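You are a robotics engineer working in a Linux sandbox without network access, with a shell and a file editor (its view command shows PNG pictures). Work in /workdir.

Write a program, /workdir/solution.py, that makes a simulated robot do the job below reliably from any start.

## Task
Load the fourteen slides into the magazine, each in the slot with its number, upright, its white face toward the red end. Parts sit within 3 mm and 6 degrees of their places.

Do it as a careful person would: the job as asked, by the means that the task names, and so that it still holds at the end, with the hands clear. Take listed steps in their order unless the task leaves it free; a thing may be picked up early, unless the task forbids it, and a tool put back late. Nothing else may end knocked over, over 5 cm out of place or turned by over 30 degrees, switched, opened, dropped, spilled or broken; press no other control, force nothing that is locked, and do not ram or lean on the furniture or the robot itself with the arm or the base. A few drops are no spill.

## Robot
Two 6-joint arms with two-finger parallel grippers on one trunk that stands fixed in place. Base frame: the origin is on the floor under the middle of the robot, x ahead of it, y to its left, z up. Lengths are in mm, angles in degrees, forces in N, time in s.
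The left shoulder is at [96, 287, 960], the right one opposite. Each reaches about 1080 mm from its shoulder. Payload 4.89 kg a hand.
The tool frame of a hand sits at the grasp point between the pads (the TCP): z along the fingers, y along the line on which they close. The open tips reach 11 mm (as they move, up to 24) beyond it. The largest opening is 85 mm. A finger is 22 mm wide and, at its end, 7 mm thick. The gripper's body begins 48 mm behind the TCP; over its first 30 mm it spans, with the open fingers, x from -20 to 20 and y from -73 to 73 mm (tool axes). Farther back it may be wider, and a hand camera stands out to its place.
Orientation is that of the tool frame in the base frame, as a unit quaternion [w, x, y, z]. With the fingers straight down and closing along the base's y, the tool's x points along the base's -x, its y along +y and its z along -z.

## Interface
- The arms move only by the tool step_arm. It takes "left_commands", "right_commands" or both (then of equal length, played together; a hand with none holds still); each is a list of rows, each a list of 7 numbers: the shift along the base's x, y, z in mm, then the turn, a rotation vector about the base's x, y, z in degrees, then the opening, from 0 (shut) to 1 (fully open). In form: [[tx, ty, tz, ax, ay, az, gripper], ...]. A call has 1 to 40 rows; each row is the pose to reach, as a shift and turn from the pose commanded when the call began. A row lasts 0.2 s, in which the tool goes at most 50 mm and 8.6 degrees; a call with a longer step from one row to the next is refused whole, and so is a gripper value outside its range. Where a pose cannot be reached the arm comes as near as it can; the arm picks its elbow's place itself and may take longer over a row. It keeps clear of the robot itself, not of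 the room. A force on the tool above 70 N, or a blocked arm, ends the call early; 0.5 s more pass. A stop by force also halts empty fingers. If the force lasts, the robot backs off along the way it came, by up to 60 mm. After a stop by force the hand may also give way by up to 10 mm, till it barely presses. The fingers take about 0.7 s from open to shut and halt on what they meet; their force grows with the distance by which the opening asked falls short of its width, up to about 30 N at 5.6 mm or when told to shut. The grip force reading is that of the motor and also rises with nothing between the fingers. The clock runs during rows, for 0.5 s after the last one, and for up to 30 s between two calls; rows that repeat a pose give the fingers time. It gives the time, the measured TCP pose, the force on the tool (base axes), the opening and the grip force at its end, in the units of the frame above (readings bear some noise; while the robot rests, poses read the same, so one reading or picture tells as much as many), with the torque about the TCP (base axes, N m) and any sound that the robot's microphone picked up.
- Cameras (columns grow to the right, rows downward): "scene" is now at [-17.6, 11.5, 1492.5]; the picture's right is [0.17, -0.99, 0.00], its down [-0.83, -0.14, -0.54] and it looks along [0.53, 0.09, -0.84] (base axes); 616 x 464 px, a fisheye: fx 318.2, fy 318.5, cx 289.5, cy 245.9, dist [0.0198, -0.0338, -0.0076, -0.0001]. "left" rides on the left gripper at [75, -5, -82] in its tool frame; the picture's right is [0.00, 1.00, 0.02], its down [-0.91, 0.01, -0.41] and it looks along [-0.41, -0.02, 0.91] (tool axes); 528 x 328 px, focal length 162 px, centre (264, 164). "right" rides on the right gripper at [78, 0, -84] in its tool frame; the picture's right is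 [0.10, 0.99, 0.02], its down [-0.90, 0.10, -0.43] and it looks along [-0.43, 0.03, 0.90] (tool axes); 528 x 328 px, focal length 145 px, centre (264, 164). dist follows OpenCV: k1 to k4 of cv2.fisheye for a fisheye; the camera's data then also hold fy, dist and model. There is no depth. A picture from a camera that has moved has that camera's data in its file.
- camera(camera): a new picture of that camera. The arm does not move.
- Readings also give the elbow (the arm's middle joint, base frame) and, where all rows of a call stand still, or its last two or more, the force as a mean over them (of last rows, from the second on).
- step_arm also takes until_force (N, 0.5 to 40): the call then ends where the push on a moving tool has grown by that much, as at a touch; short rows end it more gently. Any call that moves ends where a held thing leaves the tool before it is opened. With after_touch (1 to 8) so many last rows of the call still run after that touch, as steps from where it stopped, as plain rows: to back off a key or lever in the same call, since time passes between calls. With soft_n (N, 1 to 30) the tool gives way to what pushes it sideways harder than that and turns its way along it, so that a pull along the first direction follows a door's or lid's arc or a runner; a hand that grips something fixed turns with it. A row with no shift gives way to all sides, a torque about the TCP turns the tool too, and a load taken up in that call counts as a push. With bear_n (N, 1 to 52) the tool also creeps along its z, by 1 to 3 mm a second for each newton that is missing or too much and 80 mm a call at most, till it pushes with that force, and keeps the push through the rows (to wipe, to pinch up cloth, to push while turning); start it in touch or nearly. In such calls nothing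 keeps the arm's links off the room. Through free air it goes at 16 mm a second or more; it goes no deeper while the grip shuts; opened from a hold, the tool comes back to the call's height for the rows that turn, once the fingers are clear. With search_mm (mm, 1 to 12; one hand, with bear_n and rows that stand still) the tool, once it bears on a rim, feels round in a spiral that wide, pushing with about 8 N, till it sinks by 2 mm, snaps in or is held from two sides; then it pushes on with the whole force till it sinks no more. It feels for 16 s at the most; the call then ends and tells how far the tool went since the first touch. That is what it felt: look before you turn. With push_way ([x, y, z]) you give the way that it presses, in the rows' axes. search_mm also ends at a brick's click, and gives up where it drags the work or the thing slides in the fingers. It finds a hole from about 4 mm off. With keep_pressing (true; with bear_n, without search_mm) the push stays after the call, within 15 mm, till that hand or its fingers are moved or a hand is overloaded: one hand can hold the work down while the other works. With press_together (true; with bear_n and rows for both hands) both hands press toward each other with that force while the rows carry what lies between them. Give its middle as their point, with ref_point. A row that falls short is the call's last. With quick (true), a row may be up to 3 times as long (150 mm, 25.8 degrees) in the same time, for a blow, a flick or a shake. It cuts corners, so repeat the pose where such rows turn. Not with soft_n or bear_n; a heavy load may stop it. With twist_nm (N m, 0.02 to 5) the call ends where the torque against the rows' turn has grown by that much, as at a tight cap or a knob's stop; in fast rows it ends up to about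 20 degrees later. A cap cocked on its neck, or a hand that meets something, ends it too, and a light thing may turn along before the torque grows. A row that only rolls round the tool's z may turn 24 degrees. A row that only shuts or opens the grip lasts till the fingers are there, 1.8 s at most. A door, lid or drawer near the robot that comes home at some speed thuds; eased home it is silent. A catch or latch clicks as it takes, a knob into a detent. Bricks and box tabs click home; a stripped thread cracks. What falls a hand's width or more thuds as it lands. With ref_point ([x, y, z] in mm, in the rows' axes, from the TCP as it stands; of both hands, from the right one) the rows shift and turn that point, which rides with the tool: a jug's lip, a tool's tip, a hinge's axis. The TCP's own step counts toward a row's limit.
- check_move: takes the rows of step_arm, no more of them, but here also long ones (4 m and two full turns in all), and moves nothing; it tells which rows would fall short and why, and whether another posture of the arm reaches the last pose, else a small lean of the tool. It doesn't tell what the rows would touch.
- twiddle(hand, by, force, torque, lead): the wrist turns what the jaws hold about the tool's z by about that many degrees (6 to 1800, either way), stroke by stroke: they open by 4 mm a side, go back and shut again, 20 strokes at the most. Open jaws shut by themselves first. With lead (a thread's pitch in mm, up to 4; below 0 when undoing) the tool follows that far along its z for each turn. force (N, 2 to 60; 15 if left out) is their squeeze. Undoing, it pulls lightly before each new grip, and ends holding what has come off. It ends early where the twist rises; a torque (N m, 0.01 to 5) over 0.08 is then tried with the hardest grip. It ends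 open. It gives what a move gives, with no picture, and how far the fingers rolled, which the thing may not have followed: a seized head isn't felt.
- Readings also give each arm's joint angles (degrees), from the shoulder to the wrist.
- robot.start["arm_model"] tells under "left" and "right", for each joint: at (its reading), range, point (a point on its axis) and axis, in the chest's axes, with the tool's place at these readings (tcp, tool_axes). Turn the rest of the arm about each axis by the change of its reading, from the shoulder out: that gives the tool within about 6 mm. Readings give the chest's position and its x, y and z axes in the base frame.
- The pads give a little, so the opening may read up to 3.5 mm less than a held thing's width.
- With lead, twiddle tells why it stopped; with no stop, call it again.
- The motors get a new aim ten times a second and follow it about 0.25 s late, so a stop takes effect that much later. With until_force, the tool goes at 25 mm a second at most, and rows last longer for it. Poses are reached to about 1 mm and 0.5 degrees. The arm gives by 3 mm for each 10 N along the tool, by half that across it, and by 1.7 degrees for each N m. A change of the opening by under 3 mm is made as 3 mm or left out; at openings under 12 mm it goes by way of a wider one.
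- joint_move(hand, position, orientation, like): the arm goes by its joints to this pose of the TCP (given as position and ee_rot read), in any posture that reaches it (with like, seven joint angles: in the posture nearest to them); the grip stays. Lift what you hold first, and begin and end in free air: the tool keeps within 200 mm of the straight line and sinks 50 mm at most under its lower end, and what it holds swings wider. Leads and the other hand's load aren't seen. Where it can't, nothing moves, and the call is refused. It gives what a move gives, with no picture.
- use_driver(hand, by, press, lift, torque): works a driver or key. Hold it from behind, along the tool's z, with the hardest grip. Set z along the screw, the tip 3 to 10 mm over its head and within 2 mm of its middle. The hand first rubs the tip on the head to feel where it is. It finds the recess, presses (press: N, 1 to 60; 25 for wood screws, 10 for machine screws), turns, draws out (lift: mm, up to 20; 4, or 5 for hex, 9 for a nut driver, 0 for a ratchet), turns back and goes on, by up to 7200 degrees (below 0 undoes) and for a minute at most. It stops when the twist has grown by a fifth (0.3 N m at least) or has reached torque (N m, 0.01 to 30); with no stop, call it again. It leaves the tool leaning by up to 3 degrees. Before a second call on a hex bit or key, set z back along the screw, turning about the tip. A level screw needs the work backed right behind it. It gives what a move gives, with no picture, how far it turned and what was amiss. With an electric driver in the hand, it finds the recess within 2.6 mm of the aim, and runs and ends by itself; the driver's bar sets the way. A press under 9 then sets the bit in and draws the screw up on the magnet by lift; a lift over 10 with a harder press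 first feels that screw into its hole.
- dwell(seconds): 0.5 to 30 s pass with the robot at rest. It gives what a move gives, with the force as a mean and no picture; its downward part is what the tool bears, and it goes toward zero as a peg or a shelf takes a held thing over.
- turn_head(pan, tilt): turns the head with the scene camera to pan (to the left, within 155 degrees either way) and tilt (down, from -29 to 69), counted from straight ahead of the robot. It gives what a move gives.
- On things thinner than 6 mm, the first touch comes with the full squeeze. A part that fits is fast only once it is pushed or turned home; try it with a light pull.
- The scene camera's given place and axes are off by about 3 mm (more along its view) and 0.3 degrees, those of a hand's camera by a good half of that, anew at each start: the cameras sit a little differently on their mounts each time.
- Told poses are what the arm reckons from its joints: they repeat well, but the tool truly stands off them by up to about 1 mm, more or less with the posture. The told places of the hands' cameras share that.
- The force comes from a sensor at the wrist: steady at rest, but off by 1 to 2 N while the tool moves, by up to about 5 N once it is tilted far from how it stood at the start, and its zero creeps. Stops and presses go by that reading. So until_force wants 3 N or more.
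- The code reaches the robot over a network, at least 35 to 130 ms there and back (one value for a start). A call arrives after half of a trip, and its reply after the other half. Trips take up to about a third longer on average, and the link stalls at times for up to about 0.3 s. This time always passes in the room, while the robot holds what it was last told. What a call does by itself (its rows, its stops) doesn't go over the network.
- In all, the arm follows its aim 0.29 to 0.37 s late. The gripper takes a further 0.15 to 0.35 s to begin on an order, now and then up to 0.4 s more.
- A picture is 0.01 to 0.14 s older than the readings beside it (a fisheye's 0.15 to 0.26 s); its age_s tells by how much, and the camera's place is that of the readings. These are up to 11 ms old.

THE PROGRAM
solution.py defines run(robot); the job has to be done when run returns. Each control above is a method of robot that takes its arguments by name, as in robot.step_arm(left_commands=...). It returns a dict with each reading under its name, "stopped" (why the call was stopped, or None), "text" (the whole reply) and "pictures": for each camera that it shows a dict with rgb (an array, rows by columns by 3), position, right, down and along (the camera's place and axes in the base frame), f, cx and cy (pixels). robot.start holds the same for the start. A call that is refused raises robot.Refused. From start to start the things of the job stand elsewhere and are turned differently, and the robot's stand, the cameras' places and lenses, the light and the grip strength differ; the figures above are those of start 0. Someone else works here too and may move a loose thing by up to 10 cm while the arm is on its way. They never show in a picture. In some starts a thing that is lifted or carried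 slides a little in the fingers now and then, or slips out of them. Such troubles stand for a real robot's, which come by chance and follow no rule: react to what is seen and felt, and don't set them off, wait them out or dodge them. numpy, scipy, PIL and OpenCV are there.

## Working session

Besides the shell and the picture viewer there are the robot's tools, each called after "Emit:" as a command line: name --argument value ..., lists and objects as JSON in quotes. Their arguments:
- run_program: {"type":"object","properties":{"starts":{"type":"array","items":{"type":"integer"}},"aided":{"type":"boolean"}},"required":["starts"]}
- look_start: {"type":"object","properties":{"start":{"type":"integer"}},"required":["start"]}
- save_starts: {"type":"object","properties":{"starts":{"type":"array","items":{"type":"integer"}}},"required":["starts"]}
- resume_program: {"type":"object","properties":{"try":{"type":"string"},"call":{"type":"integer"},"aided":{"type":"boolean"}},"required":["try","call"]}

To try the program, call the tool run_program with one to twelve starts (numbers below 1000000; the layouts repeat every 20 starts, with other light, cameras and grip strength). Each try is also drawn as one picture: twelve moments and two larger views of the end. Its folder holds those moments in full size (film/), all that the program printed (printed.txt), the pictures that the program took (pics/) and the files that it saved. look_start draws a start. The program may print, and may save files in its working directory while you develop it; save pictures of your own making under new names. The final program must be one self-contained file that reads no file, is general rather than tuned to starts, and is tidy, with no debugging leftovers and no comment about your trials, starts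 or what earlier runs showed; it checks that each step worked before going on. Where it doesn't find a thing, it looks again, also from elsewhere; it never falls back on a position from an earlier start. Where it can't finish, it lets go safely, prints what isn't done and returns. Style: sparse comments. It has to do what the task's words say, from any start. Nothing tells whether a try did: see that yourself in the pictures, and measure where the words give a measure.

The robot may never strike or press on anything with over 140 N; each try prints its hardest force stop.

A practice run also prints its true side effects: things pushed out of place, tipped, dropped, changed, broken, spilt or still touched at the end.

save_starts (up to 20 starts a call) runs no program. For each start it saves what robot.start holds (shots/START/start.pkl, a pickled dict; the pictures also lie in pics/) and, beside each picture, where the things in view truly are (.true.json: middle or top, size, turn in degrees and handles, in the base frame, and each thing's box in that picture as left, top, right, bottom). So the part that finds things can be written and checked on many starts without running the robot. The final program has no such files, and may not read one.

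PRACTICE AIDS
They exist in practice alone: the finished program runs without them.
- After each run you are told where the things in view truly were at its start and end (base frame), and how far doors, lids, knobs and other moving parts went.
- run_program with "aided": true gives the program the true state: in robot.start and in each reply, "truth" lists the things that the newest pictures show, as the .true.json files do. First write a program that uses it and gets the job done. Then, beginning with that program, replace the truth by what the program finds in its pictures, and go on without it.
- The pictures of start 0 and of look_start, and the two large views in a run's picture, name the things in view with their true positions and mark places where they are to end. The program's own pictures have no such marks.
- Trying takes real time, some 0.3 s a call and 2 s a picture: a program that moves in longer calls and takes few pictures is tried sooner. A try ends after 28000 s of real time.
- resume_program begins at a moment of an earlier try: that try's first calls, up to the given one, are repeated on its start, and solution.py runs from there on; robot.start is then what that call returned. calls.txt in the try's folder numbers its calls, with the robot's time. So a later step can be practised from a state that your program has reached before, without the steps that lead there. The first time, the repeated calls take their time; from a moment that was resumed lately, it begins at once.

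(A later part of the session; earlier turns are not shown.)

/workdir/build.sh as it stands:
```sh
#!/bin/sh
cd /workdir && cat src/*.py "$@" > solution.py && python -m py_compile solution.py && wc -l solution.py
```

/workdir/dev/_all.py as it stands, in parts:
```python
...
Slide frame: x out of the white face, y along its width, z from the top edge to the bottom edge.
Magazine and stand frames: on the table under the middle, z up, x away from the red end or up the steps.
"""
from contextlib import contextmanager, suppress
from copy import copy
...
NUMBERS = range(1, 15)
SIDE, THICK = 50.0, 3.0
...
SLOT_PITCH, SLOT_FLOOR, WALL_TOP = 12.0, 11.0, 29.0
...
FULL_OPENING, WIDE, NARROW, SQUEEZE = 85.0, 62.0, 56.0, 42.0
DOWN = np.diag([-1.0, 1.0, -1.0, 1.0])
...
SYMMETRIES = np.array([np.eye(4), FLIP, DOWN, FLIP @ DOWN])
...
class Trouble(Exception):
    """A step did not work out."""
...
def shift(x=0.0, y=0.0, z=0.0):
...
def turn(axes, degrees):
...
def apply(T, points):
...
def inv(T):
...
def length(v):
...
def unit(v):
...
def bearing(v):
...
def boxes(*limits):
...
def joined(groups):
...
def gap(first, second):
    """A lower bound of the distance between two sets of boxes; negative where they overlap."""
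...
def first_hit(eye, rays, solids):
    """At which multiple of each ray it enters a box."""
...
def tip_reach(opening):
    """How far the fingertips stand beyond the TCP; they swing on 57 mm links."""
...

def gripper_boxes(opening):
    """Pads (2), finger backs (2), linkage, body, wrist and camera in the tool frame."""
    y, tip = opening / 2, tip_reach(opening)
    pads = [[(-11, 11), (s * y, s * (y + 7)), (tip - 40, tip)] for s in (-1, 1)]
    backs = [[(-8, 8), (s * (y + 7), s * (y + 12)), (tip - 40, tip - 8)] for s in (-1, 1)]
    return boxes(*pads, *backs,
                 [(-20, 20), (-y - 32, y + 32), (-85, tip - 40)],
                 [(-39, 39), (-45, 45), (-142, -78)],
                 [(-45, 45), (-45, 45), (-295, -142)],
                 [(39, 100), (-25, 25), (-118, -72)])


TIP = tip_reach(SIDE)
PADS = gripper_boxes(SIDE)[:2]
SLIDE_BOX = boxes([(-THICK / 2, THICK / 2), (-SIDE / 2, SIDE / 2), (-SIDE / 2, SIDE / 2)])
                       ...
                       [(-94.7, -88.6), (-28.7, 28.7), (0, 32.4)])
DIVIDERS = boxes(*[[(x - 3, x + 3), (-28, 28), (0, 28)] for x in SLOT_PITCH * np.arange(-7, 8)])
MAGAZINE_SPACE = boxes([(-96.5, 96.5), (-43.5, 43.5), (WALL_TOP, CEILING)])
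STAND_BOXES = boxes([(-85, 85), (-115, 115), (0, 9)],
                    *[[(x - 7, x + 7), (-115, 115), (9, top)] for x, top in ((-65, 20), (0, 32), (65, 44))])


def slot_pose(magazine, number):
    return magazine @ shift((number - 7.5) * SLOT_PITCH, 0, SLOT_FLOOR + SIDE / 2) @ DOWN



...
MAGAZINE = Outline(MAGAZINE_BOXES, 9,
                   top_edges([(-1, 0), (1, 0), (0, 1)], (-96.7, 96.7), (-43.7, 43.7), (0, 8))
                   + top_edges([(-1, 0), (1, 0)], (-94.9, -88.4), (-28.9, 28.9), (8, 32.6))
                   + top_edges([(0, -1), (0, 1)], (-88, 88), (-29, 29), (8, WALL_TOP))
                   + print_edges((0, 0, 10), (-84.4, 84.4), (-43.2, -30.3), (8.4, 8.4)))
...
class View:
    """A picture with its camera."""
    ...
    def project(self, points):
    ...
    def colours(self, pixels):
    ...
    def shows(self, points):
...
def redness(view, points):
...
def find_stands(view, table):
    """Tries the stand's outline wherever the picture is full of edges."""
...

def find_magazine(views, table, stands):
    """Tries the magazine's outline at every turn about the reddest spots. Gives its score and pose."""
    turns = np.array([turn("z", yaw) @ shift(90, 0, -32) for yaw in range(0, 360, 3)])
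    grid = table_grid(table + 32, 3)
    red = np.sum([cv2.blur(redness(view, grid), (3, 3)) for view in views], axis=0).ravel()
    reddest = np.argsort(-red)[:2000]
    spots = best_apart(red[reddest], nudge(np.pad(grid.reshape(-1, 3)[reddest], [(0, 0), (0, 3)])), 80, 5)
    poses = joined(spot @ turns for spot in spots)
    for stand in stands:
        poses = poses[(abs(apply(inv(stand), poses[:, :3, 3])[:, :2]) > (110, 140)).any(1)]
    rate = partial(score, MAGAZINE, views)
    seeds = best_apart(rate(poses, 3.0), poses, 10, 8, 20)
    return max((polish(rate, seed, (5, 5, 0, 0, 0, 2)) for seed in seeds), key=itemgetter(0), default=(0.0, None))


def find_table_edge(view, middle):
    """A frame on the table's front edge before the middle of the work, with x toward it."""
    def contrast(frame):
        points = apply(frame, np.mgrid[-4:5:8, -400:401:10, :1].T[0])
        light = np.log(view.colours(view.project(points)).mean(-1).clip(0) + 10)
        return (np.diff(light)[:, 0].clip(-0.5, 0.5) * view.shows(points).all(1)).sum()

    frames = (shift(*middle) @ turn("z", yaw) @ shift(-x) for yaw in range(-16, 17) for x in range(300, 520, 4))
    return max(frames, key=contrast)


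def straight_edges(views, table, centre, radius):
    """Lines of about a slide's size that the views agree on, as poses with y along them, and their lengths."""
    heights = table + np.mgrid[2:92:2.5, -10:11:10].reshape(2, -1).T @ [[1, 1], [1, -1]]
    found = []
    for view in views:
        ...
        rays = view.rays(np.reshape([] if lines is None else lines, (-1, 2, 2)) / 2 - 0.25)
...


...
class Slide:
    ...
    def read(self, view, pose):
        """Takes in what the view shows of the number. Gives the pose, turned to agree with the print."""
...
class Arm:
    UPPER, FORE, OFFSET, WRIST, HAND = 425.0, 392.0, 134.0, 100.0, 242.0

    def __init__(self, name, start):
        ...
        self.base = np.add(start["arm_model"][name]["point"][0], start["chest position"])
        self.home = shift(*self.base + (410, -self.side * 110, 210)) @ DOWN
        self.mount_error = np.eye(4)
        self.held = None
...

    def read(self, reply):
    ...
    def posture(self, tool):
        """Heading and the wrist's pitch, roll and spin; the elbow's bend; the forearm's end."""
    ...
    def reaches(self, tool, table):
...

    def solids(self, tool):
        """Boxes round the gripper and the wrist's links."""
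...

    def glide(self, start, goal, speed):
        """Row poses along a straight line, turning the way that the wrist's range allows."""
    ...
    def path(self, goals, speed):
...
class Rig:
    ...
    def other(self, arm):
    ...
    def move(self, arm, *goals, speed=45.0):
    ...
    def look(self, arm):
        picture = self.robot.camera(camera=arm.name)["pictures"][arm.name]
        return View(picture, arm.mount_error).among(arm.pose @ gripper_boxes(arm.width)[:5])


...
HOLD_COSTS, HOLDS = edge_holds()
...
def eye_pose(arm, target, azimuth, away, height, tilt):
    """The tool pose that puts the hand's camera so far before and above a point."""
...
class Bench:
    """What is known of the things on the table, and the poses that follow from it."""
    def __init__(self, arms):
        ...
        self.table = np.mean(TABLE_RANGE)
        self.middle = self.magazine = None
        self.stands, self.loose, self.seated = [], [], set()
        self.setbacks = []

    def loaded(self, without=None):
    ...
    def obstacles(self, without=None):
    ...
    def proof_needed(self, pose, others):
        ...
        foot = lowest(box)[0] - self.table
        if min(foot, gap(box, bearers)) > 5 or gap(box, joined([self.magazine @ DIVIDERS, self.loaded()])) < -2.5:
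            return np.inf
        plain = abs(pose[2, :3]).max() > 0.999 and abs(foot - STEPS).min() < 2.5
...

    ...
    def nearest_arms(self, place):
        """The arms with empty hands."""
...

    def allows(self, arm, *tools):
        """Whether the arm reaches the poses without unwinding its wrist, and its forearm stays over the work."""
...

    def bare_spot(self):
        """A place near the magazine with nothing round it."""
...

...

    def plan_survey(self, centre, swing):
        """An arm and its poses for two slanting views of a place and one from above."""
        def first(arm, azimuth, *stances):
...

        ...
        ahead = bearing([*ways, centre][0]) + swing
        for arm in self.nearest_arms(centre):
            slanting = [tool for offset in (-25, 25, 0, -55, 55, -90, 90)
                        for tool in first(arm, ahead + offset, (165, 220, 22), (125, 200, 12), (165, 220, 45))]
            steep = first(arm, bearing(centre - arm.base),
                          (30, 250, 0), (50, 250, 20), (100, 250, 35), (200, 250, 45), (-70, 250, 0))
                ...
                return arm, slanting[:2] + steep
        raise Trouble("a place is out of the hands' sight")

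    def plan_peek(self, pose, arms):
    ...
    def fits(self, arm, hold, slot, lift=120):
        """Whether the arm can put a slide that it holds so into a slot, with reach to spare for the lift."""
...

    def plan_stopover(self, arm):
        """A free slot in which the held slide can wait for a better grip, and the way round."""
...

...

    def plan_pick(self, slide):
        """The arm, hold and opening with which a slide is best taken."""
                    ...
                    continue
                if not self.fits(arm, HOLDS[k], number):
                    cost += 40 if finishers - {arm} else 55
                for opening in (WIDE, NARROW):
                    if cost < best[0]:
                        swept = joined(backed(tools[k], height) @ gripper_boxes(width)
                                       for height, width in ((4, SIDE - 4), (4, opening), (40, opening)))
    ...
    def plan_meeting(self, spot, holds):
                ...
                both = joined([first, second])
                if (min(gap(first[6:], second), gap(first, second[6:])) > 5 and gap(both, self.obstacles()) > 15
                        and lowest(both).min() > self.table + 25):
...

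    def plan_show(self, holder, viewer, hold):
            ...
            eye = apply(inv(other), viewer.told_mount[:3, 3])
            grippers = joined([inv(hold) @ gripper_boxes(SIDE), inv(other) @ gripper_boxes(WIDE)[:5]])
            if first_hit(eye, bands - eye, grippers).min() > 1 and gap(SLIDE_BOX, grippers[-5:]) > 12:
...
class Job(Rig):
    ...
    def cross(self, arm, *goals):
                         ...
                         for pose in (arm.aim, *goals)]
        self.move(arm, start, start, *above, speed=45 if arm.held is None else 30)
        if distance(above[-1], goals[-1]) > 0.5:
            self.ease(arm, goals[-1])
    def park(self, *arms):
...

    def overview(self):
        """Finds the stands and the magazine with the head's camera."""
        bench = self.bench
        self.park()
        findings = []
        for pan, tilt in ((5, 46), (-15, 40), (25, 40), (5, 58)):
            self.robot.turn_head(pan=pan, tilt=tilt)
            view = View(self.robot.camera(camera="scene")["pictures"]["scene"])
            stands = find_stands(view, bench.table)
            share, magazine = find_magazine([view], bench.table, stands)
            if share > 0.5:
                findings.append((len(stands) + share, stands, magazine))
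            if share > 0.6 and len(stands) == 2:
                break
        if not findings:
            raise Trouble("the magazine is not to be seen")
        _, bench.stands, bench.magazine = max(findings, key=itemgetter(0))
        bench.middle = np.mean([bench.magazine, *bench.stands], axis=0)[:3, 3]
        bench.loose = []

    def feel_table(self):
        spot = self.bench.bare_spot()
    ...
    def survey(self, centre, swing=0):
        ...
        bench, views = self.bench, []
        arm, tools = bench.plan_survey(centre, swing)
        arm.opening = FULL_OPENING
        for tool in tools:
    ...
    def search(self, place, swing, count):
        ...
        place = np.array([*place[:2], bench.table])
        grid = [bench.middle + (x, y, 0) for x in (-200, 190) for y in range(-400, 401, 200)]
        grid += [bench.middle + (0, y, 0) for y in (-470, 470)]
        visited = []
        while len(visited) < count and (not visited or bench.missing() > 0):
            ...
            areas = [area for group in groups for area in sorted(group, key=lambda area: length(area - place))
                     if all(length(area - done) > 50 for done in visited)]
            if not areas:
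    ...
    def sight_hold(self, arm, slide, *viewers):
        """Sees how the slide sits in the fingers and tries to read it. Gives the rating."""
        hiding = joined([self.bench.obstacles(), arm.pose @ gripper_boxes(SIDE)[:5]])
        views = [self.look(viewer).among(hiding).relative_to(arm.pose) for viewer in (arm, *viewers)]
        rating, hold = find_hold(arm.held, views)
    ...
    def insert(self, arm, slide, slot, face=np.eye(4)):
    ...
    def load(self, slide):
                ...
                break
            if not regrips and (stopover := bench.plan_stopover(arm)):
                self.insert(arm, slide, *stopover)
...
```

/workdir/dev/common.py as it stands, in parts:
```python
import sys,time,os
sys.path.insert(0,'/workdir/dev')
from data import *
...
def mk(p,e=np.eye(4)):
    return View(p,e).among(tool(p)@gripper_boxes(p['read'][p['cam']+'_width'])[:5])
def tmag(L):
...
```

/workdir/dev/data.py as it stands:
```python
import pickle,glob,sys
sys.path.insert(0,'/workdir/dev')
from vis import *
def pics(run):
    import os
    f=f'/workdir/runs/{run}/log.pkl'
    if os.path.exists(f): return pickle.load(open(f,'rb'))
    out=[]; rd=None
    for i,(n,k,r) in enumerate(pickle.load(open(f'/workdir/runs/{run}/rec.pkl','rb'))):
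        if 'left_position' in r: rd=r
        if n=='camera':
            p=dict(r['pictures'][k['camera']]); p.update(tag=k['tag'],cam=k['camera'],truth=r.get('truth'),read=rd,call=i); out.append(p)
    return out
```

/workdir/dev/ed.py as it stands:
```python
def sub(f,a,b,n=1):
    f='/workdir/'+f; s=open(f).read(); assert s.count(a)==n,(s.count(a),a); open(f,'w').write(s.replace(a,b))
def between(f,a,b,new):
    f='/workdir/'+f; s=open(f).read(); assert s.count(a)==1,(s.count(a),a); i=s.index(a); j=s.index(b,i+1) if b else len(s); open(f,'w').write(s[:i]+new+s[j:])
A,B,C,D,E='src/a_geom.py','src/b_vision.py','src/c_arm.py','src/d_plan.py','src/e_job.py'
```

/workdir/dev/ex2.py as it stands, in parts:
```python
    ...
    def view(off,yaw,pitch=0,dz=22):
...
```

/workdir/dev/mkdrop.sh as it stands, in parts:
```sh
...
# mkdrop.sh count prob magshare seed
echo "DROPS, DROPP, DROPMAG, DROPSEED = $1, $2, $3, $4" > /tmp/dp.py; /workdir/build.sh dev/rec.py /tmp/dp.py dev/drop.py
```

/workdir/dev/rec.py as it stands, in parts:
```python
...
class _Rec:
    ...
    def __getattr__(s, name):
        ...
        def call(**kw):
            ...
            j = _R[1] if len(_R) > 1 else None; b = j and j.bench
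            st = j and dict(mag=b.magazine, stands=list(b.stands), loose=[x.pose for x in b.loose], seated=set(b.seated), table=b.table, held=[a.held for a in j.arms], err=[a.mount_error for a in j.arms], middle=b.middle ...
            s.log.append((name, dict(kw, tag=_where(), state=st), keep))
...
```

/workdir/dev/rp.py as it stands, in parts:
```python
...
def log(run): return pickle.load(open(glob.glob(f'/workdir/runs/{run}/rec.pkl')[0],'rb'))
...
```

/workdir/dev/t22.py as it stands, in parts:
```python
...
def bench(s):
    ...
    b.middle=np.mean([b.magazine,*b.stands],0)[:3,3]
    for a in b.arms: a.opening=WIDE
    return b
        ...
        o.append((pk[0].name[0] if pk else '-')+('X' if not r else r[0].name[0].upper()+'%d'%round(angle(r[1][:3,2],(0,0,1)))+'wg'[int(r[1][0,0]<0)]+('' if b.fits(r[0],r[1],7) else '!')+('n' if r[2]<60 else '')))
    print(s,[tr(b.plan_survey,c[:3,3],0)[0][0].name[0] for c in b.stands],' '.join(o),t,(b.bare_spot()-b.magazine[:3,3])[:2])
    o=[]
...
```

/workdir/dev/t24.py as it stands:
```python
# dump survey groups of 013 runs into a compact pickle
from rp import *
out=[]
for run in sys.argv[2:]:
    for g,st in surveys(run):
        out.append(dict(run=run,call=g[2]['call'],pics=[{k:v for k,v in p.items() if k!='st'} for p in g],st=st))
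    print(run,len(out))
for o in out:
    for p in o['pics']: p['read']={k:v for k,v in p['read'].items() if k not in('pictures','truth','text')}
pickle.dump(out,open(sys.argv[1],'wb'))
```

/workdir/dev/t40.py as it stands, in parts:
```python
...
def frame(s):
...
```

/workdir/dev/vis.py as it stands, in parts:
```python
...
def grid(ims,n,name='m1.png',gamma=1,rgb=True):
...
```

```bash
cd /workdir && cp -r src old/src014 && cat > /tmp/e.py <<'EOF'
import sys; sys.path.insert(0,'/workdir/dev')
from ed import *
between(A,'def gripper_boxes','TIP = tip_reach','''def finger_boxes(opening):
    """Pads (2), finger backs (2), linkages (2) and palm in the tool frame."""
    y, tip = opening / 2, tip_reach(opening)
    parts = (11, y, y + 7, tip - 40, tip), (8, y + 7, y + 12, tip - 40, tip - 8), (20, y - 8, y + 32, -85, tip - 40)
    return boxes(*[[(-x, x), (s * inner, s * outer), z] for x, inner, outer, *z in parts for s in (-1, 1)],
                 [(-20, 20), (-45, 45), (-85, -48)])


def gripper_boxes(opening):
    """The fingers, then body, wrist and camera."""
    return joined([finger_boxes(opening), boxes([(-39, 39), (-45, 45), (-142, -78)],
                                                [(-45, 45), (-45, 45), (-295, -142)],
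                                                [(39, 100), (-25, 25), (-118, -72)])])


''')
sub(A,'PADS = gripper_boxes(SIDE)[:2]','PADS = finger_boxes(SIDE)[:2]')
sub(A,'''DIVIDERS = boxes(*[[(x - 3, x + 3), (-28, 28), (0, 28)] for x in SLOT_PITCH * np.arange(-7, 8)])
''','''MAGAZINE_CORE = boxes([(-94, 94), (-41, 41), (0, 6)],
                      *[[(x - 3, x + 3), (-28, 28), (0, 28)] for x in SLOT_PITCH * np.arange(-7, 8)])
''')
sub(A,'''((-65, 20), (0, 32), (65, 44))])
''','''((-65, 20), (0, 32), (65, 44))])
STAND_CORE = boxes([(-83, 83), (-113, 113), (0, 7)],
                   *[[(x - 5, x + 5), (-113, 113), (0, top)] for x, top in ((0, 19), (65, 31))])
# Two walls and a shelf, by their lowest and highest corners.
ROOM = np.array([[(-900, 1230, 0), (900, 1500, 999)], [(720, -500, 0), (999, 1500, 999)],
                 [(-900, 1037, 610), (-225, 1500, 999)]])
''')
sub(A,'''up the steps.
''','''up the steps.
Room frame: at the table's front right corner, z up, x along its right edge.
''')
between(B,'def find_table_edge','def straight_edges','''def find_room(view, middle):
    """The room's frame, from the table's front and right edges as they lie about the middle of the work."""
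    def contrast(line, frame):
        points = apply(frame, line)
        light = np.log(view.colours(view.project(points)).mean(-1).clip(0) + 10)
        return (np.diff(light)[:, 0].clip(-0.5, 0.5) * view.shows(points).all(1)).sum()

    front = max((shift(*middle) @ turn("z", yaw / 2) @ shift(-x) for yaw in range(-32, 33) for x in range(300, 520, 3)),
                key=partial(contrast, np.mgrid[-3:4:6, -550:401:10, :1].T[0]))
    return max((front @ shift(y=-y) for y in range(540, 730, 2)),
               key=partial(contrast, np.mgrid[10:500:10, -3:4:6, :1].T[0].swapaxes(0, 1)))


''')
sub(C,'''        self.home = shift(*self.base + (410, -self.side * 110, 210)) @ DOWN
''','''        self.home = shift(*self.base + (450, -self.side * 198, 350)) @ DOWN
''')
sub(C,'''    def solids(self, tool):''','''    def line(self, tool):
        """Points along the forearm, the wrist and the TCP."""
        (heading, *_), bend, end = self.posture(tool)
        rise = bearing(apply(shift(self.UPPER) @ turn("z", bend), [self.FORE, 0, 0]))
        elbow = self.base + apply(turn("ZYZ", [heading, -rise, -heading]), self.UPPER * unit(end - self.base))
        return np.r_[np.linspace(elbow, end, 25), apply(tool, [(0, 0, -self.HAND), (0, 0, 0)])]

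    def swung(self, tool, degrees):
        """The pose after the whole arm has turned inward."""
        return shift(*self.base) @ turn("z", -self.side * degrees) @ shift(*-self.base) @ tool

    def solids(self, tool):''')
sub(C,'gripper_boxes(arm.width)[:5]','finger_boxes(arm.width)')
sub(D,'''        self.middle = self.magazine = None
''','''        self.room = self.middle = self.magazine = None
''')
sub(D,'''        if min(foot, gap(box, bearers)) > 5 or gap(box, joined([self.magazine @ DIVIDERS, self.loaded()])) < -2.5:
''','''        cores = joined([self.magazine @ MAGAZINE_CORE, self.loaded(), *[stand @ STAND_CORE for stand in self.stands]])
        if min(foot, gap(box, bearers)) > 5 or gap(box, cores) < -2.5:
''')
between(D,'    def allows(','    def bare_spot','''    def intrusion(self, arm, tool):
        """By how much the arm comes too near the walls or the shelf. It may be as near as over its own shoulder."""
        points = apply(inv(self.room), np.r_[[arm.base + (0, 0, arm.UPPER)], arm.line(tool)])[:, None]
        shoulder, *others = length(points - points.clip(ROOM[:, 0], ROOM[:, 1])).min(1)
        return max(0.0, min(shoulder - 0.5, arm.RADIUS) - min(others))

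    def allows(self, arm, *tools):
        """Whether the arm reaches the poses without unwinding its wrist, and keeps off the room."""
        return (all(arm.reaches(tool, self.table) and not self.intrusion(arm, tool) for tool in tools)
                and np.ptp([arm.posture(tool)[0][3] for tool in tools]) < 90)

''')
sub(C,'''UPPER, FORE, OFFSET, WRIST, HAND = 425.0, 392.0, 134.0, 100.0, 242.0''','''UPPER, FORE, OFFSET, WRIST, HAND, RADIUS = 425.0, 392.0, 134.0, 100.0, 242.0, 45.0''')
sub(D,'inv(other) @ gripper_boxes(WIDE)[:5]','inv(other) @ finger_boxes(WIDE)')
sub(D,'''            grippers = joined([inv(hold) @ gripper_boxes(SIDE), inv(other) @ finger_boxes(WIDE)])
            if first_hit(eye, bands - eye, grippers).min() > 1 and gap(SLIDE_BOX, grippers[-5:]) > 12:
''','''            fingers = inv(other) @ finger_boxes(WIDE)
            hiding = joined([inv(hold) @ gripper_boxes(SIDE), fingers])
            if first_hit(eye, bands - eye, hiding).min() > 1 and gap(SLIDE_BOX, fingers) > 12:
''')
sub(D,'gap(first[6:], second), gap(first, second[6:])','gap(first[-4:], second), gap(first, second[-4:])')
between(D,'    def plan_stopover','    def plan_pick','''    def plan_stopover(self, arm, hold):
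        """A free slot in which a slide that is held so can wait for a better grip, and the way round."""
        def neighbours(slot):
            return len(self.seated & {slot - 1, slot + 1})

        for slot, face in product(sorted(set(NUMBERS) - self.seated, key=neighbours), SYMMETRIES[:2]):
            if neighbours(slot) < 2 and self.fits(arm, hold @ face, slot):
                return slot, face
        return None

''')
sub(D,'''                if not self.fits(arm, HOLDS[k], number):
                    cost += 40 if finishers - {arm} else 55
''','''                if not self.fits(arm, HOLDS[k], number):
                    cost += 30
                    if cost < best[0] and not self.plan_stopover(arm, HOLDS[k]):
                        cost += 15 if finishers - {arm} else 35
''')
sub(E,'bench.plan_stopover(arm)','bench.plan_stopover(arm, arm.held)')
sub(E,'''        self.move(arm, start, start, *above, speed=45 if arm.held is None else 30)
''','''        self.move(arm, start, start, *self.bench.plan_detour(arm, start, above[0]), *above,
                  speed=45 if arm.held is None else 30)
''')
sub(D,'''    def plan_survey(''','''    def plan_detour(self, arm, start, goal):
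        """The poses by which an arm gets past the room and the other arm."""
        beside = joined(other.solids(other.aim) for other in self.arms if other is not arm)
        best = (np.inf, [])
        for degrees in (0, 7, -7, 14, -14, 24, -24):
            stops = [arm.swung(pose, degrees) for pose in (start, goal) if degrees]
            stops = [pose for pose in stops if not self.intrusion(arm, pose)]
            harm = sum(self.intrusion(arm, pose) + max(0, 3 - gap(arm.solids(pose), beside))
                       for pose in arm.path([start, *stops, goal], 25))
            if harm < best[0]:
                best = (harm, stops)
            if not harm:
                break
        return best[1]

    def plan_survey(''')
sub(E,'''        hiding = joined([self.bench.obstacles(), arm.pose @ gripper_boxes(SIDE)[:5]])
''','''        hiding = joined([self.bench.obstacles(), *[hand.pose @ finger_boxes(hand.width) for hand in self.arms]])
''')
sub(E,'''                findings.append((len(stands) + share, stands, magazine))''','''                findings.append((len(stands) + share, stands, magazine, view))''')
sub(E,'''        _, bench.stands, bench.magazine = max(findings, key=itemgetter(0))
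        bench.middle = np.mean([bench.magazine, *bench.stands], axis=0)[:3, 3]
''','''        _, bench.stands, bench.magazine, view = max(findings, key=itemgetter(0))
        bench.middle = np.mean([bench.magazine, *bench.stands], axis=0)[:3, 3]
        bench.room = find_room(view, bench.middle)
''')
sub('dev/common.py',"gripper_boxes(p['read'][p['cam']+'_width'])[:5]","finger_boxes(p['read'][p['cam']+'_width'])")
sub('dev/t22.py',"    for a in b.arms: a.opening=WIDE","    b.room=pickle.load(open('dev/frames.pkl','rb'))[s%20]\n    for a in b.arms: a.opening=WIDE; a.aim=a.home")
sub('dev/rec.py',"middle=b.middle)","middle=b.middle, room=b.room)")
EOF
python /tmp/e.py && cat > dev/t42.py <<'EOF'
from rp import *
FR=pickle.load(open('dev/frames.pkl','rb'))
for f in sorted(glob.glob('runs/*/rec.pkl')):
    run=f.split('/')[1]; s=int(run.split('start')[1])%20; L=log(run)
    if not any(k.get('state') for n,k,r in L): continue
    S=[(i,r['pictures']['scene']) for i,(n,k,r) in enumerate(L) if n=='camera' and k['camera']=='scene']
    i,p=S[1]; st=L[i+1][1]['state']; t=time.time(); F=find_room(View(p),st['middle']); t=time.time()-t
    a=Arm('left',L[0][2]); b=Bench([a]); b.room=F; E=[];I=[];K=[]
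    for n,k,r in L:
        if 'left_elbow' in r:
            a.read(r); E.append(length(a.line(a.pose)[0]-r['left_elbow'])); (K if 'blocked' in (r.get('stopped') or '') else I).append(round(b.intrusion(a,a.pose),1))
    print(run,(apply(inv(F),a.base)-apply(inv(FR[s]),a.base)).round(),round(t,1),'elbow err %.1f'%max(E),'free',np.sort(I)[-3:],'blocked',np.array(K[:8]))
EOF
python dev/t42.py; grep -n "def load" -A12 dev/data.py | head -40
```

```text
011_start2 [ 4. -2.  0.] 0.7 elbow err 7.4 free [0. 0. 0.] blocked []Traceback (most recent call last):
  File "/workdir/dev/t42.py", line 7, in <module>
    i,p=S[1]; st=L[i+1][1]['state']; t=time.time(); F=find_room(View(p),st['middle']); t=time.time()-t
        ~^^^
IndexError: list index out of range
```

```bash
cd /workdir && sed -i 's/i,p=S\[1\]/i,p=S[:2][-1]/' dev/t42.py && python dev/t42.py; cat > /tmp/a.py <<'EOF'
import sys; sys.path.insert(0,'/workdir/dev')
from t22 import *
for s in range(10):
    o=[]
    for d in (0,20,40):
        b=bench(s+d); F=find_room(View(pickle.load(open(f'shots/{s+d}/start.pkl','rb'))['pictures']['scene']),b.middle); o.append(apply(inv(F),b.arms[0].base)[:2].round())
    a=b.arms[0]; print(s,o,'home',b.intrusion(a,a.home),a.posture(a.home)[0],a.line(a.home)[0]-a.base,max(b.intrusion(a,p) for p in a.glide(a.pose,a.home,20)))
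EOF
python /tmp/a.py
```

```text
011_start2 [ 4. -2.  0.] 0.7 elbow err 7.4 free [0. 0. 0.] blocked []
0 [array([-346.,  967.]), array([-353.,  965.]), array([-341.,  979.])] home 0.0 [-7.93  0.    0.    7.93] [ 18.39  -2.56 424.59] 0.0
1 [array([-198.,  994.]), array([-195.,  994.]), array([-195.,  988.])] home 0.0 [-7.93  0.    0.    7.93] [ 18.39  -2.56 424.59] 5.378599767274089
2 [array([-250.,  959.]), array([-235.,  968.]), array([-244.,  951.])] home 0.0 [-7.93  0.    0.    7.93] [ 18.39  -2.56 424.59] 0.0
3 [array([-355.,  959.]), array([-349.,  959.]), array([-342.,  965.])] home 0.0 [-7.93  0.    0.    7.93] [ 18.39  -2.56 424.59] 0.0
4 [array([-290.,  984.]), array([-290.,  981.]), array([-296.,  984.])] home 0.0 [-7.93  0.    0.    7.93] [ 18.39  -2.56 424.59] 0.0
5 [array([-167.,  886.]), array([-179.,  883.]), array([-182.,  875.])] home 0.0 [-7.93  0.    0.    7.93] [ 18.39  -2.56 424.59] 0.0
6 [array([-182.,  973.]), array([-179.,  970.]), array([-176.,  965.])] home 0.0 [-7.93  0.    0.    7.93] [ 18.39  -2.56 424.59] 0.0
7 [array([-146.,  983.]), array([-149.,  967.]), array([-174.,  823.])] home 0.0 [-7.93  0.    0.    7.93] [ 18.39  -2.56 424.59] 0.0
8 [array([-321.,  995.]), array([-318.,  997.]), array([-321.,  995.])] home 0.0 [-7.93  0.    0.    7.93] [ 18.39  -2.56 424.59] 1.6435164813544816
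9 [array([-199.,  973.]), array([-196.,  975.]), array([-193.,  990.])] home 0.0 [-7.93  0.    0.    7.93] [ 18.39  -2.56 424.59] 0.0Traceback (most recent call last):
  File "/workdir/dev/t42.py", line 7, in <module>
    i,p=S[:2][-1]; st=L[i+1][1]['state']; t=time.time(); F=find_room(View(p),st['middle']); t=time.time()-t
        ~~~~~^^^^
IndexError: list index out of range
```

```bash
cd /workdir && sed -i 's/^    i,p=S\[:2\]/    if not S: continue\n    i,p=S[:2]/' dev/t42.py && python dev/t42.py; cat > /tmp/a.py <<'EOF'
import sys; sys.path.insert(0,'/workdir/dev')
from t22 import *
ims=[]
for s in (47,7,49,42):
    b=bench(s); p=pickle.load(open(f'shots/{s}/start.pkl','rb'))['pictures']['scene']; V=View(p); F=find_room(V,b.middle); im=p['rgb'].copy(); w=1260
    for a,c in (((0,w,0),(770,w,0)),((0,w,0),(0,0,0)),((0,0,0),(770,0,0)),((770,w,0),(770,0,0))):
        for q in V.project(apply(F,np.linspace(a,c,20))): cv2.circle(im,tuple(q.round().astype(int)),1,(255,0,0),-1)
    ims.append(im[:360])
grid(ims,2,gamma=.8)
EOF
python /tmp/a.py
```

```text
011_start2 [ 4. -2.  0.] 0.7 elbow err 7.4 free [0. 0. 0.] blocked []
011_start41 [ -2. -12.  -0.] 0.7 elbow err 7.5 free [0. 0. 0.] blocked []
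013_start2 [ 1. -7.  0.] 0.6 elbow err 7.9 free [0. 0. 0.] blocked []
013_start20 [-3. -4.  0.] 0.7 elbow err 7.9 free [0.  0.  6.1] blocked []
013_start41 [  1. -11.  -0.] 0.7 elbow err 7.7 free [0. 0. 0.] blocked []
014_start20 [-3. -6.  0.] 0.7 elbow err 7.8 free [0.  0.  4.4] blocked []
014_start25 [-6. -4.  1.] 0.7 elbow err 7.9 free [0. 0. 0.] blocked []
014_start3 [-10.   0.   0.] 0.7 elbow err 7.9 free [0. 0. 0.] blocked []
014_start8 [-2.  0.  1.] 0.7 elbow err 7.9 free [8.6 8.6 8.6] blocked [13.9 13.8 12.1 10.3 13.5 12.5 12.1 12.5]
```

View /workdir/m1.png

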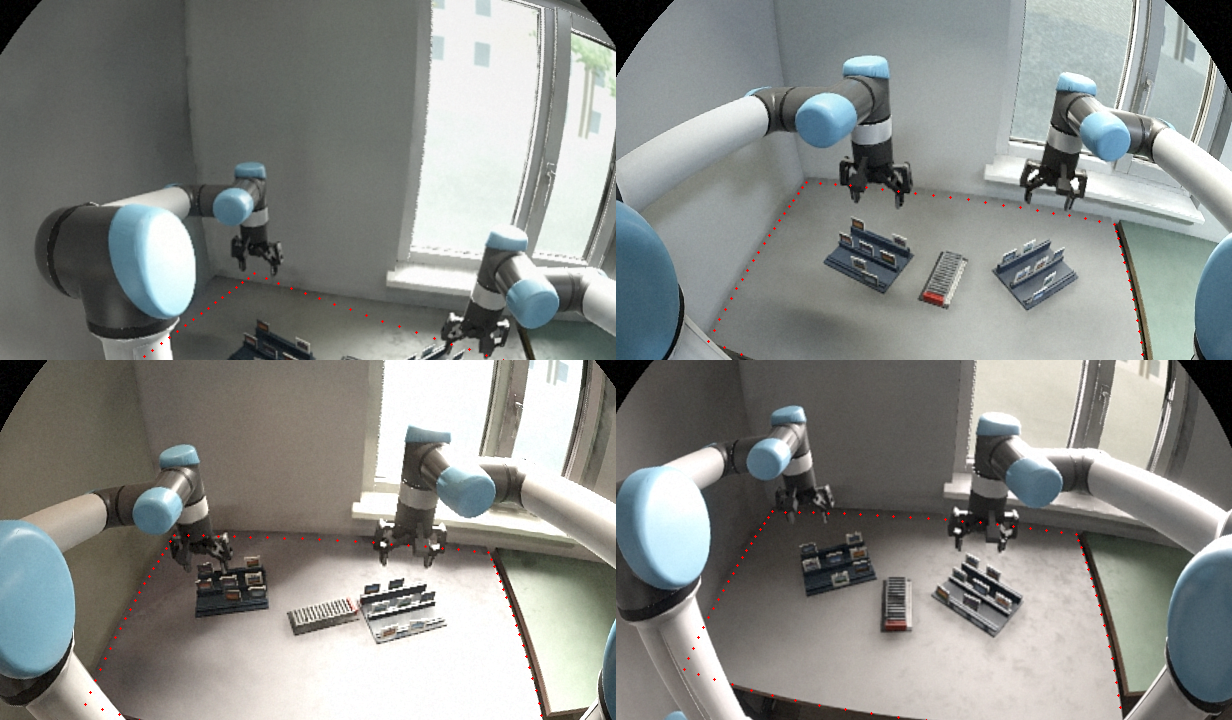

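```bash
cd /workdir && cat > /tmp/e.py <<'EOF'
import sys; sys.path.insert(0,'/workdir/dev')
from ed import *
sub(A,'[(-900, 1037, 610), (-225, 1500, 999)]','[(-900, 1032, 610), (-217, 1500, 999)]')
sub(C,'(450, -self.side * 198, 350)','(475, -self.side * 198, 350)')
sub(C,'"""Points along the forearm, the wrist and the TCP."""','"""Points along the forearm, and at the wrist, the camera and the TCP."""')
sub(C,'[(0, 0, -self.HAND), (0, 0, 0)]','[(0, 0, -self.HAND), (60, 0, -95), (0, 0, 0)]')
sub(D,'''        points = apply(inv(self.room), np.r_[''','''        if self.room is None:
            return 0.0
        points = apply(inv(self.room), np.r_[''')
between(E,'    def overview(','    def feel_table','''    def overview(self):
        """Finds the table, the stands and the magazine with the head's camera."""
        bench, views, findings = self.bench, [], []
        self.park()
        for pan, tilt in ((5, 46), (-15, 40), (25, 40), (5, 58)):
            self.robot.turn_head(pan=pan, tilt=tilt)
            views.append(View(self.robot.camera(camera="scene")["pictures"]["scene"]))
            stands = find_stands(views[-1], bench.table)
            share, magazine = find_magazine(views[-1], bench.table, stands)
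            if share > 0.5:
                findings.append((len(stands) + share, stands, magazine))
            if share > 0.6 and len(stands) == 2:
                break
        if not findings:
            raise Trouble("the magazine is not to be seen")
        _, bench.stands, bench.magazine = max(findings, key=itemgetter(0))
        bench.middle = np.mean([bench.magazine, *bench.stands], axis=0)[:3, 3]
        bench.room = find_room(views[0], bench.middle)
        bench.loose = []

''')
sub(B,'def find_magazine(views,','def find_magazine(view,')
sub(B,'red = np.sum([cv2.blur(redness(view, grid), (3, 3)) for view in views], axis=0).ravel()','red = cv2.blur(redness(view, grid), (3, 3)).ravel()')
sub(B,'rate = partial(score, MAGAZINE, views)','rate = partial(score, MAGAZINE, [view])')
EOF
python /tmp/e.py; cat > /tmp/a.py <<'EOF'
import sys; sys.path.insert(0,'/workdir/dev')
from t22 import *
for s in range(10):
    b=bench(s); a=b.arms[0]; st=max(b.stands,key=lambda x:x[1,3]); ah=bearing(st[:3,0]*np.sign(st[0,0]))
    print(s,round(ah),round(max(b.intrusion(a,p) for p in a.glide(a.pose,a.home,20)),1),[' '.join(''.join('x' if b.allows(arm,eye_pose(arm,st[:3,3],ah+o,*q)) else '.' for o in (-55,-40,-25,-10,0,10,25,40,55)) for q in ((165,220,22),(165,220,12),(185,210,28),(165,220,45))) for arm in b.arms])
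EOF
python /tmp/a.py
```

```text
0 -31 0.0 ['..xxxxxxx xxxxxxxxx ...xxxxxx ....xxxxx', '......... ......... ......... .........']
1 1 2.9 ['xxxxxxxxx xxxxxxxxx xxxxxxxxx .xxxxxxxx', '.....xxxx ......xxx ....xxxxx ....xxxxx']
2 20 0.0 ['xxxxxxxxx xxxxxxxxx xxxxxxxxx xxxxxxxxx', '..xxxxxxx ..xxxxxxx .xxxxxxxx .xxxxxxxx']
3 10 0.0 ['xxxxxxxxx xxxxxxxxx x.xxxxxxx ..xxxxxxx', '......... ......... .....xxxx ....xxxxx']
4 23 3.0 ['xxxxxxxxx xxxxxxxxx xxxxxxxxx xxxxxxxxx', '...xxxxxx ....xxxx. ..xxxxxxx ..xxxxxxx']
5 13 0.0 ['xxxxxxxxx xxxxxxxxx xxxxxxxxx xxxxxxxxx', '......... ......... .......x. ......xxx']
6 3 0.0 ['xxxxxxxxx xxxxxxxxx xxxxxxxxx xxxxxxxxx', '.....xxxx .......xx ....xxxxx ....xxxxx']
7 -17 0.0 ['xxxxxxxxx xxxxxxxxx xxxxxxxxx xxxxxxxxx', '....xxxxx ....xxxxx ....xxxxx ....xxxxx']
8 6 1.0 ['xxxxxxxxx xxxxxxxxx xxxxxxxxx xxxxxxxxx', '......... ......... .....xxxx .....xxxx']
9 13 0.0 ['xxxxxxxxx xxxxxxxxx xxxxxxxxx xxxxxxxxx', '...xxxxxx .....xxxx ...xxxxxx ...xxxxxx']
```

```bash
cd /workdir && cat > /tmp/e.py <<'EOF'
import sys; sys.path.insert(0,'/workdir/dev')
from ed import *
sub(D,'''        for arm in self.nearest_arms(centre):
            slanting = [tool for offset in (-25, 25, 0, -55, 55, -90, 90)
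                        for tool in first(arm, ahead + offset, (165, 220, 22), (125, 200, 12), (165, 220, 45))]
''','''        slants = [(165 + abs(swing), 220, tilt + abs(swing) / 4) for tilt in (22, 12, 45)]
        for arm in self.nearest_arms(centre):
            slanting = [tool for aside in (-25, 25, 0, -55, 55, -90, 90) for tool in first(arm, ahead + aside, *slants)]
''')
sub(D,'''        raise Trouble("a place is out of the hands' sight")
''','''        return None
''')
sub(E,'''        arm, tools = bench.plan_survey(centre, swing)
''','''        plan = bench.plan_survey(centre, swing)
        if plan is None:
            raise Trouble("a place is out of the hands' sight")
        arm, tools = plan
''')
sub(E,'''        grid = [bench.middle + (x, y, 0) for x in (-200, 190) for y in range(-400, 401, 200)]
        grid += [bench.middle + (0, y, 0) for y in (-470, 470)]
''','''        grid = apply(bench.room, list(product((190, 400, 610), range(190, 1100, 220), [0])))
        grid = [area for area in grid if bench.plan_survey(area, swing)]
''')
sub(E,'if all(length(area - done) > 50 for done in visited)]','if all(length(area - done) > (80 if group is grid else 50) for done in visited)]')
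EOF
python /tmp/e.py; python dev/t24.py dev/surv014.pkl 014_start20 014_start25 014_start3 014_start8; cat dev/t25.py | head -20; (python dev/t36.py dev/surv014.pkl 0 & python dev/t36.py dev/surv014.pkl 1; wait)
```

```text
014_start20 88
014_start25 93
014_start3 177
014_start8 265
from rp import *
def prep(o):
    st=dict(o['st']); V=[mk(p,st['err'][p['cam']=='right']) for p in o['pics']]
    tr=list({tuple(t['centre']):t for p in o['pics'] for t in p['truth'] if t['name']=='mounted slide'}.values())
    # centre: where the two slanting views' feet point
    a,b=[(v.eye[:2],-tool(p)[:2,0]/length(tool(p)[:2,0])) for v,p in zip(V[:2],o['pics'])]
    c=np.array([*(a[0]+165*a[1]),st['table']])
    inmag=lambda t:[n for n in NUMBERS if length(slot_pose(st['mag'],n)[:3,3]-t['centre'])<5]
    if any(t['name']=='slide magazine' for p in o['pics'] for t in p['truth']): st['seated']={n for t in tr for n in inmag(t)}|set()
    return V,st,c,[t for t in tr if not inmag(t)]
if __name__=='__main__':
    D=pickle.load(open(sys.argv[1],'rb')); k=int(sys.argv[2]); R={}
    for i,o in list(enumerate(D))[:120][k::2]:
        V,st,c,tr=prep(o); t=time.time()
        R[i]=find_slides(V,st['table'],c,175,fixt(st),0.3)
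    pickle.dump(R,open(f'/tmp/det{k}.pkl','wb'))
36 ghosts [] missed [0, 0, 2, 12, 12, 18, 18, 38, 64, 88]
47 ghosts [(11, 0.52, 16)] missed [3, 3, 7, 21, 25, 77]
```

```bash
cd /workdir && (python dev/t36.py dev/surv013.pkl 0 & python dev/t36.py dev/surv013.pkl 1; wait); ./build.sh dev/rec.py; sed -i 's/\[tr(b.plan_survey,c\[:3,3\],0)\[0\]\[0\].name\[0\] for c in b.stands\],//' dev/t22.py; timeout 500 python dev/t22.py 2>&1 | cut -c1-210
```

```text
81 ghosts [(61, 0.48, 26)] missed [15, 15, 15, 15, 15, 19, 27, 47, 47, 47, 47, 47, 79, 79, 79, 79, 79, 87, 87, 87, 87, 87]
70 ghosts [] missed [4, 10, 10, 10, 10, 10, 22, 22, 22, 22, 22, 30, 30, 30, 30, 30, 34, 38, 38, 38, 38, 38, 42, 54, 54, 54, 54, 54, 62, 62, 62, 62, 62, 70, 70, 70, 70, 70, 96, 96, 96, 96, 96, 104, 104, 104, 104, 104, 112, 112, 112, 112, 112]
1581 solution.py
0 rR15w! lL0w lL0w rR0w! lL0w lL0w rR0w! lL0w lL0w rR0w! lL0w rR30w! rL15w rR0w! 0.0 [ -20. -120.]
    can:1.0/2(0) flip:1.0/2(0) up:1.0/2(0) side:1.0/2(0) flat:0.7/X(2) flatd:0.6/1(0) flatq:0.6/1(0) t30:1.0/2(0) can:1.0/2(0) flip:1.0/2(0) up:1.0/2(0) side:1.0/2(0) flat:0.7/1(0) flatd:0.6/1(0) flatq:0.8/1(0)
1 lL0g rR0w rR0w lL0w lL0w lL0g rR0w rR0w rR0w rR0w lL0g lL0g lL0w rR0w 0.0 [-160.  -60.]
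    can:1.0/2(0) flip:1.0/2(0) up:1.0/2(0) side:1.0/2(0) flat:0.7/1(0) flatd:0.6/1(0) flatq:0.8/1(0) t30:1.0/2(0) can:1.0/2(0) flip:1.0/2(0) up:1.0/2(0) side:1.0/2(0) flat:0.7/1(0) flatd:0.6/1(0) flatq:0.7/1(0)
2 lL0w rR0w rR0w lL0w rR0w rR0w rR0w lL0w lL0w rR0w lL0w lL0w lL0w rR0w 0.0 [ -80. -120.]
    can:1.0/2(0) flip:1.0/2(0) up:1.0/2(0) side:1.0/2(0) flat:0.8/1(0) flatd:0.6/1(0) flatq:0.8/1(0) t30:1.0/2(0) can:1.0/2(0) flip:1.0/2(0) up:1.0/2(0) side:1.0/2(0) flat:0.7/1(0) flatd:0.6/1(0) flatq:0.8/1(0)
3 rR0w lL0w rR0w rR0w lL0w lL0w rR15w! lL0g rR0w lL0w lL0w rR0w rR0w lL0w 0.0 [ -40. -120.]
    can:1.0/2(0) flip:1.0/2(0) up:1.0/2(0) side:1.0/2(0) flat:0.6/1(0) flatd:0.6/1(0) flatq:0.7/1(0) t30:1.0/2(0) can:1.0/2(0) flip:1.0/2(0) up:1.0/2(0) side:1.0/2(0) flat:0.7/1(0) flatd:0.6/1(0) flatq:0.6/1(0)
4 lL0w lL0w lL0w lL0w lL0w lL0w lL0w rR0w rR0w rR0w rR0w rR0g rR0w rR0w 0.0 [   0. -100.]
    can:1.0/2(0) flip:1.0/2(0) up:1.0/2(0) side:1.0/2(0) flat:0.7/1(0) flatd:0.6/1(0) flatq:0.8/1(0) t30:1.0/2(0) can:1.0/2(0) flip:1.0/2(0) up:1.0/2(0) side:1.0/2(0) flat:0.7/1(0) flatd:0.6/1(0) flatq:0.8/1(0)
5 lL0w lL0g lL0w lL0w lL0g lL0g lL0w rR0w rR0w rR0w rR0w rR0w rR0w rR0w 0.0 [ -20. -180.]
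    can:1.0/2(0) flip:1.0/2(0) up:1.0/2(0) side:1.0/2(0) flat:0.7/1(0) flatd:0.6/1(0) flatq:0.8/1(0) t30:1.0/2(0) can:1.0/2(0) flip:1.0/2(0) up:1.0/2(0) side:1.0/2(0) flat:0.7/1(0) flatd:0.6/1(0) flatq:0.6/1(0)
6 rR0w lL0g lL0w lL0w lL0g lL0g rR0w rR0w rR0w lL0w rR0w lL0w rR0w rR0w 0.0 [-120.  -40.]
    can:1.0/2(0) flip:1.0/2(0) up:1.0/2(0) side:1.0/2(0) flat:0.7/1(0) flatd:0.6/1(0) flatq:0.8/1(0) t30:1.0/2(0) can:1.0/2(0) flip:1.0/2(0) up:1.0/2(0) side:1.0/2(0) flat:0.7/1(0) flatd:0.6/1(0) flatq:0.6/1(0)
7 lL0w lL0w lL0w lL0w lL0w lL0w lL0w rR0w rR0w rR0w rR0w rR0w rR0w rR0w 0.0 [ -40. -120.]
    can:1.0/2(0) flip:1.0/2(0) up:1.0/2(0) side:1.0/2(0) flat:0.7/1(0) flatd:0.6/1(0) flatq:0.8/1(0) t30:1.0/2(0) can:1.0/2(0) flip:1.0/2(0) up:1.0/2(0) side:1.0/2(0) flat:0.7/1(0) flatd:0.6/1(0) flatq:0.6/1(0)
8 lL15w rR0w lL0w rR0w rR0w rR0w lL0w rR0w lL0g lL0w rR0g lL0w rR0w lL0g 0.0 [ -40. -120.]
    can:1.0/2(0) flip:1.0/2(0) up:1.0/2(0) side:1.0/2(0) flat:0.7/1(0) flatd:0.6/1(0) flatq:0.6/1(0) t30:1.0/2(0) can:1.0/2(0) flip:1.0/2(0) up:1.0/2(0) side:1.0/2(0) flat:0.7/1(0) flatd:0.6/1(0) flatq:0.8/1(0)
9 lL0g lL0w lL0g lL0w lL0g lL0w lL0w rR0w rR0w rR0w rR0g rR0w rR0w rR0w 0.0 [-120.  -40.]
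    can:1.0/2(0) flip:1.0/2(0) up:1.0/2(0) side:1.0/2(0) flat:0.7/1(0) flatd:0.6/1(0) flatq:0.8/1(0) t30:1.0/2(0) can:1.0/2(0) flip:1.0/2(0) up:1.0/2(0) side:1.0/2(0) flat:0.7/1(0) flatd:0.6/1(0) flatq:0.8/1(0)
```

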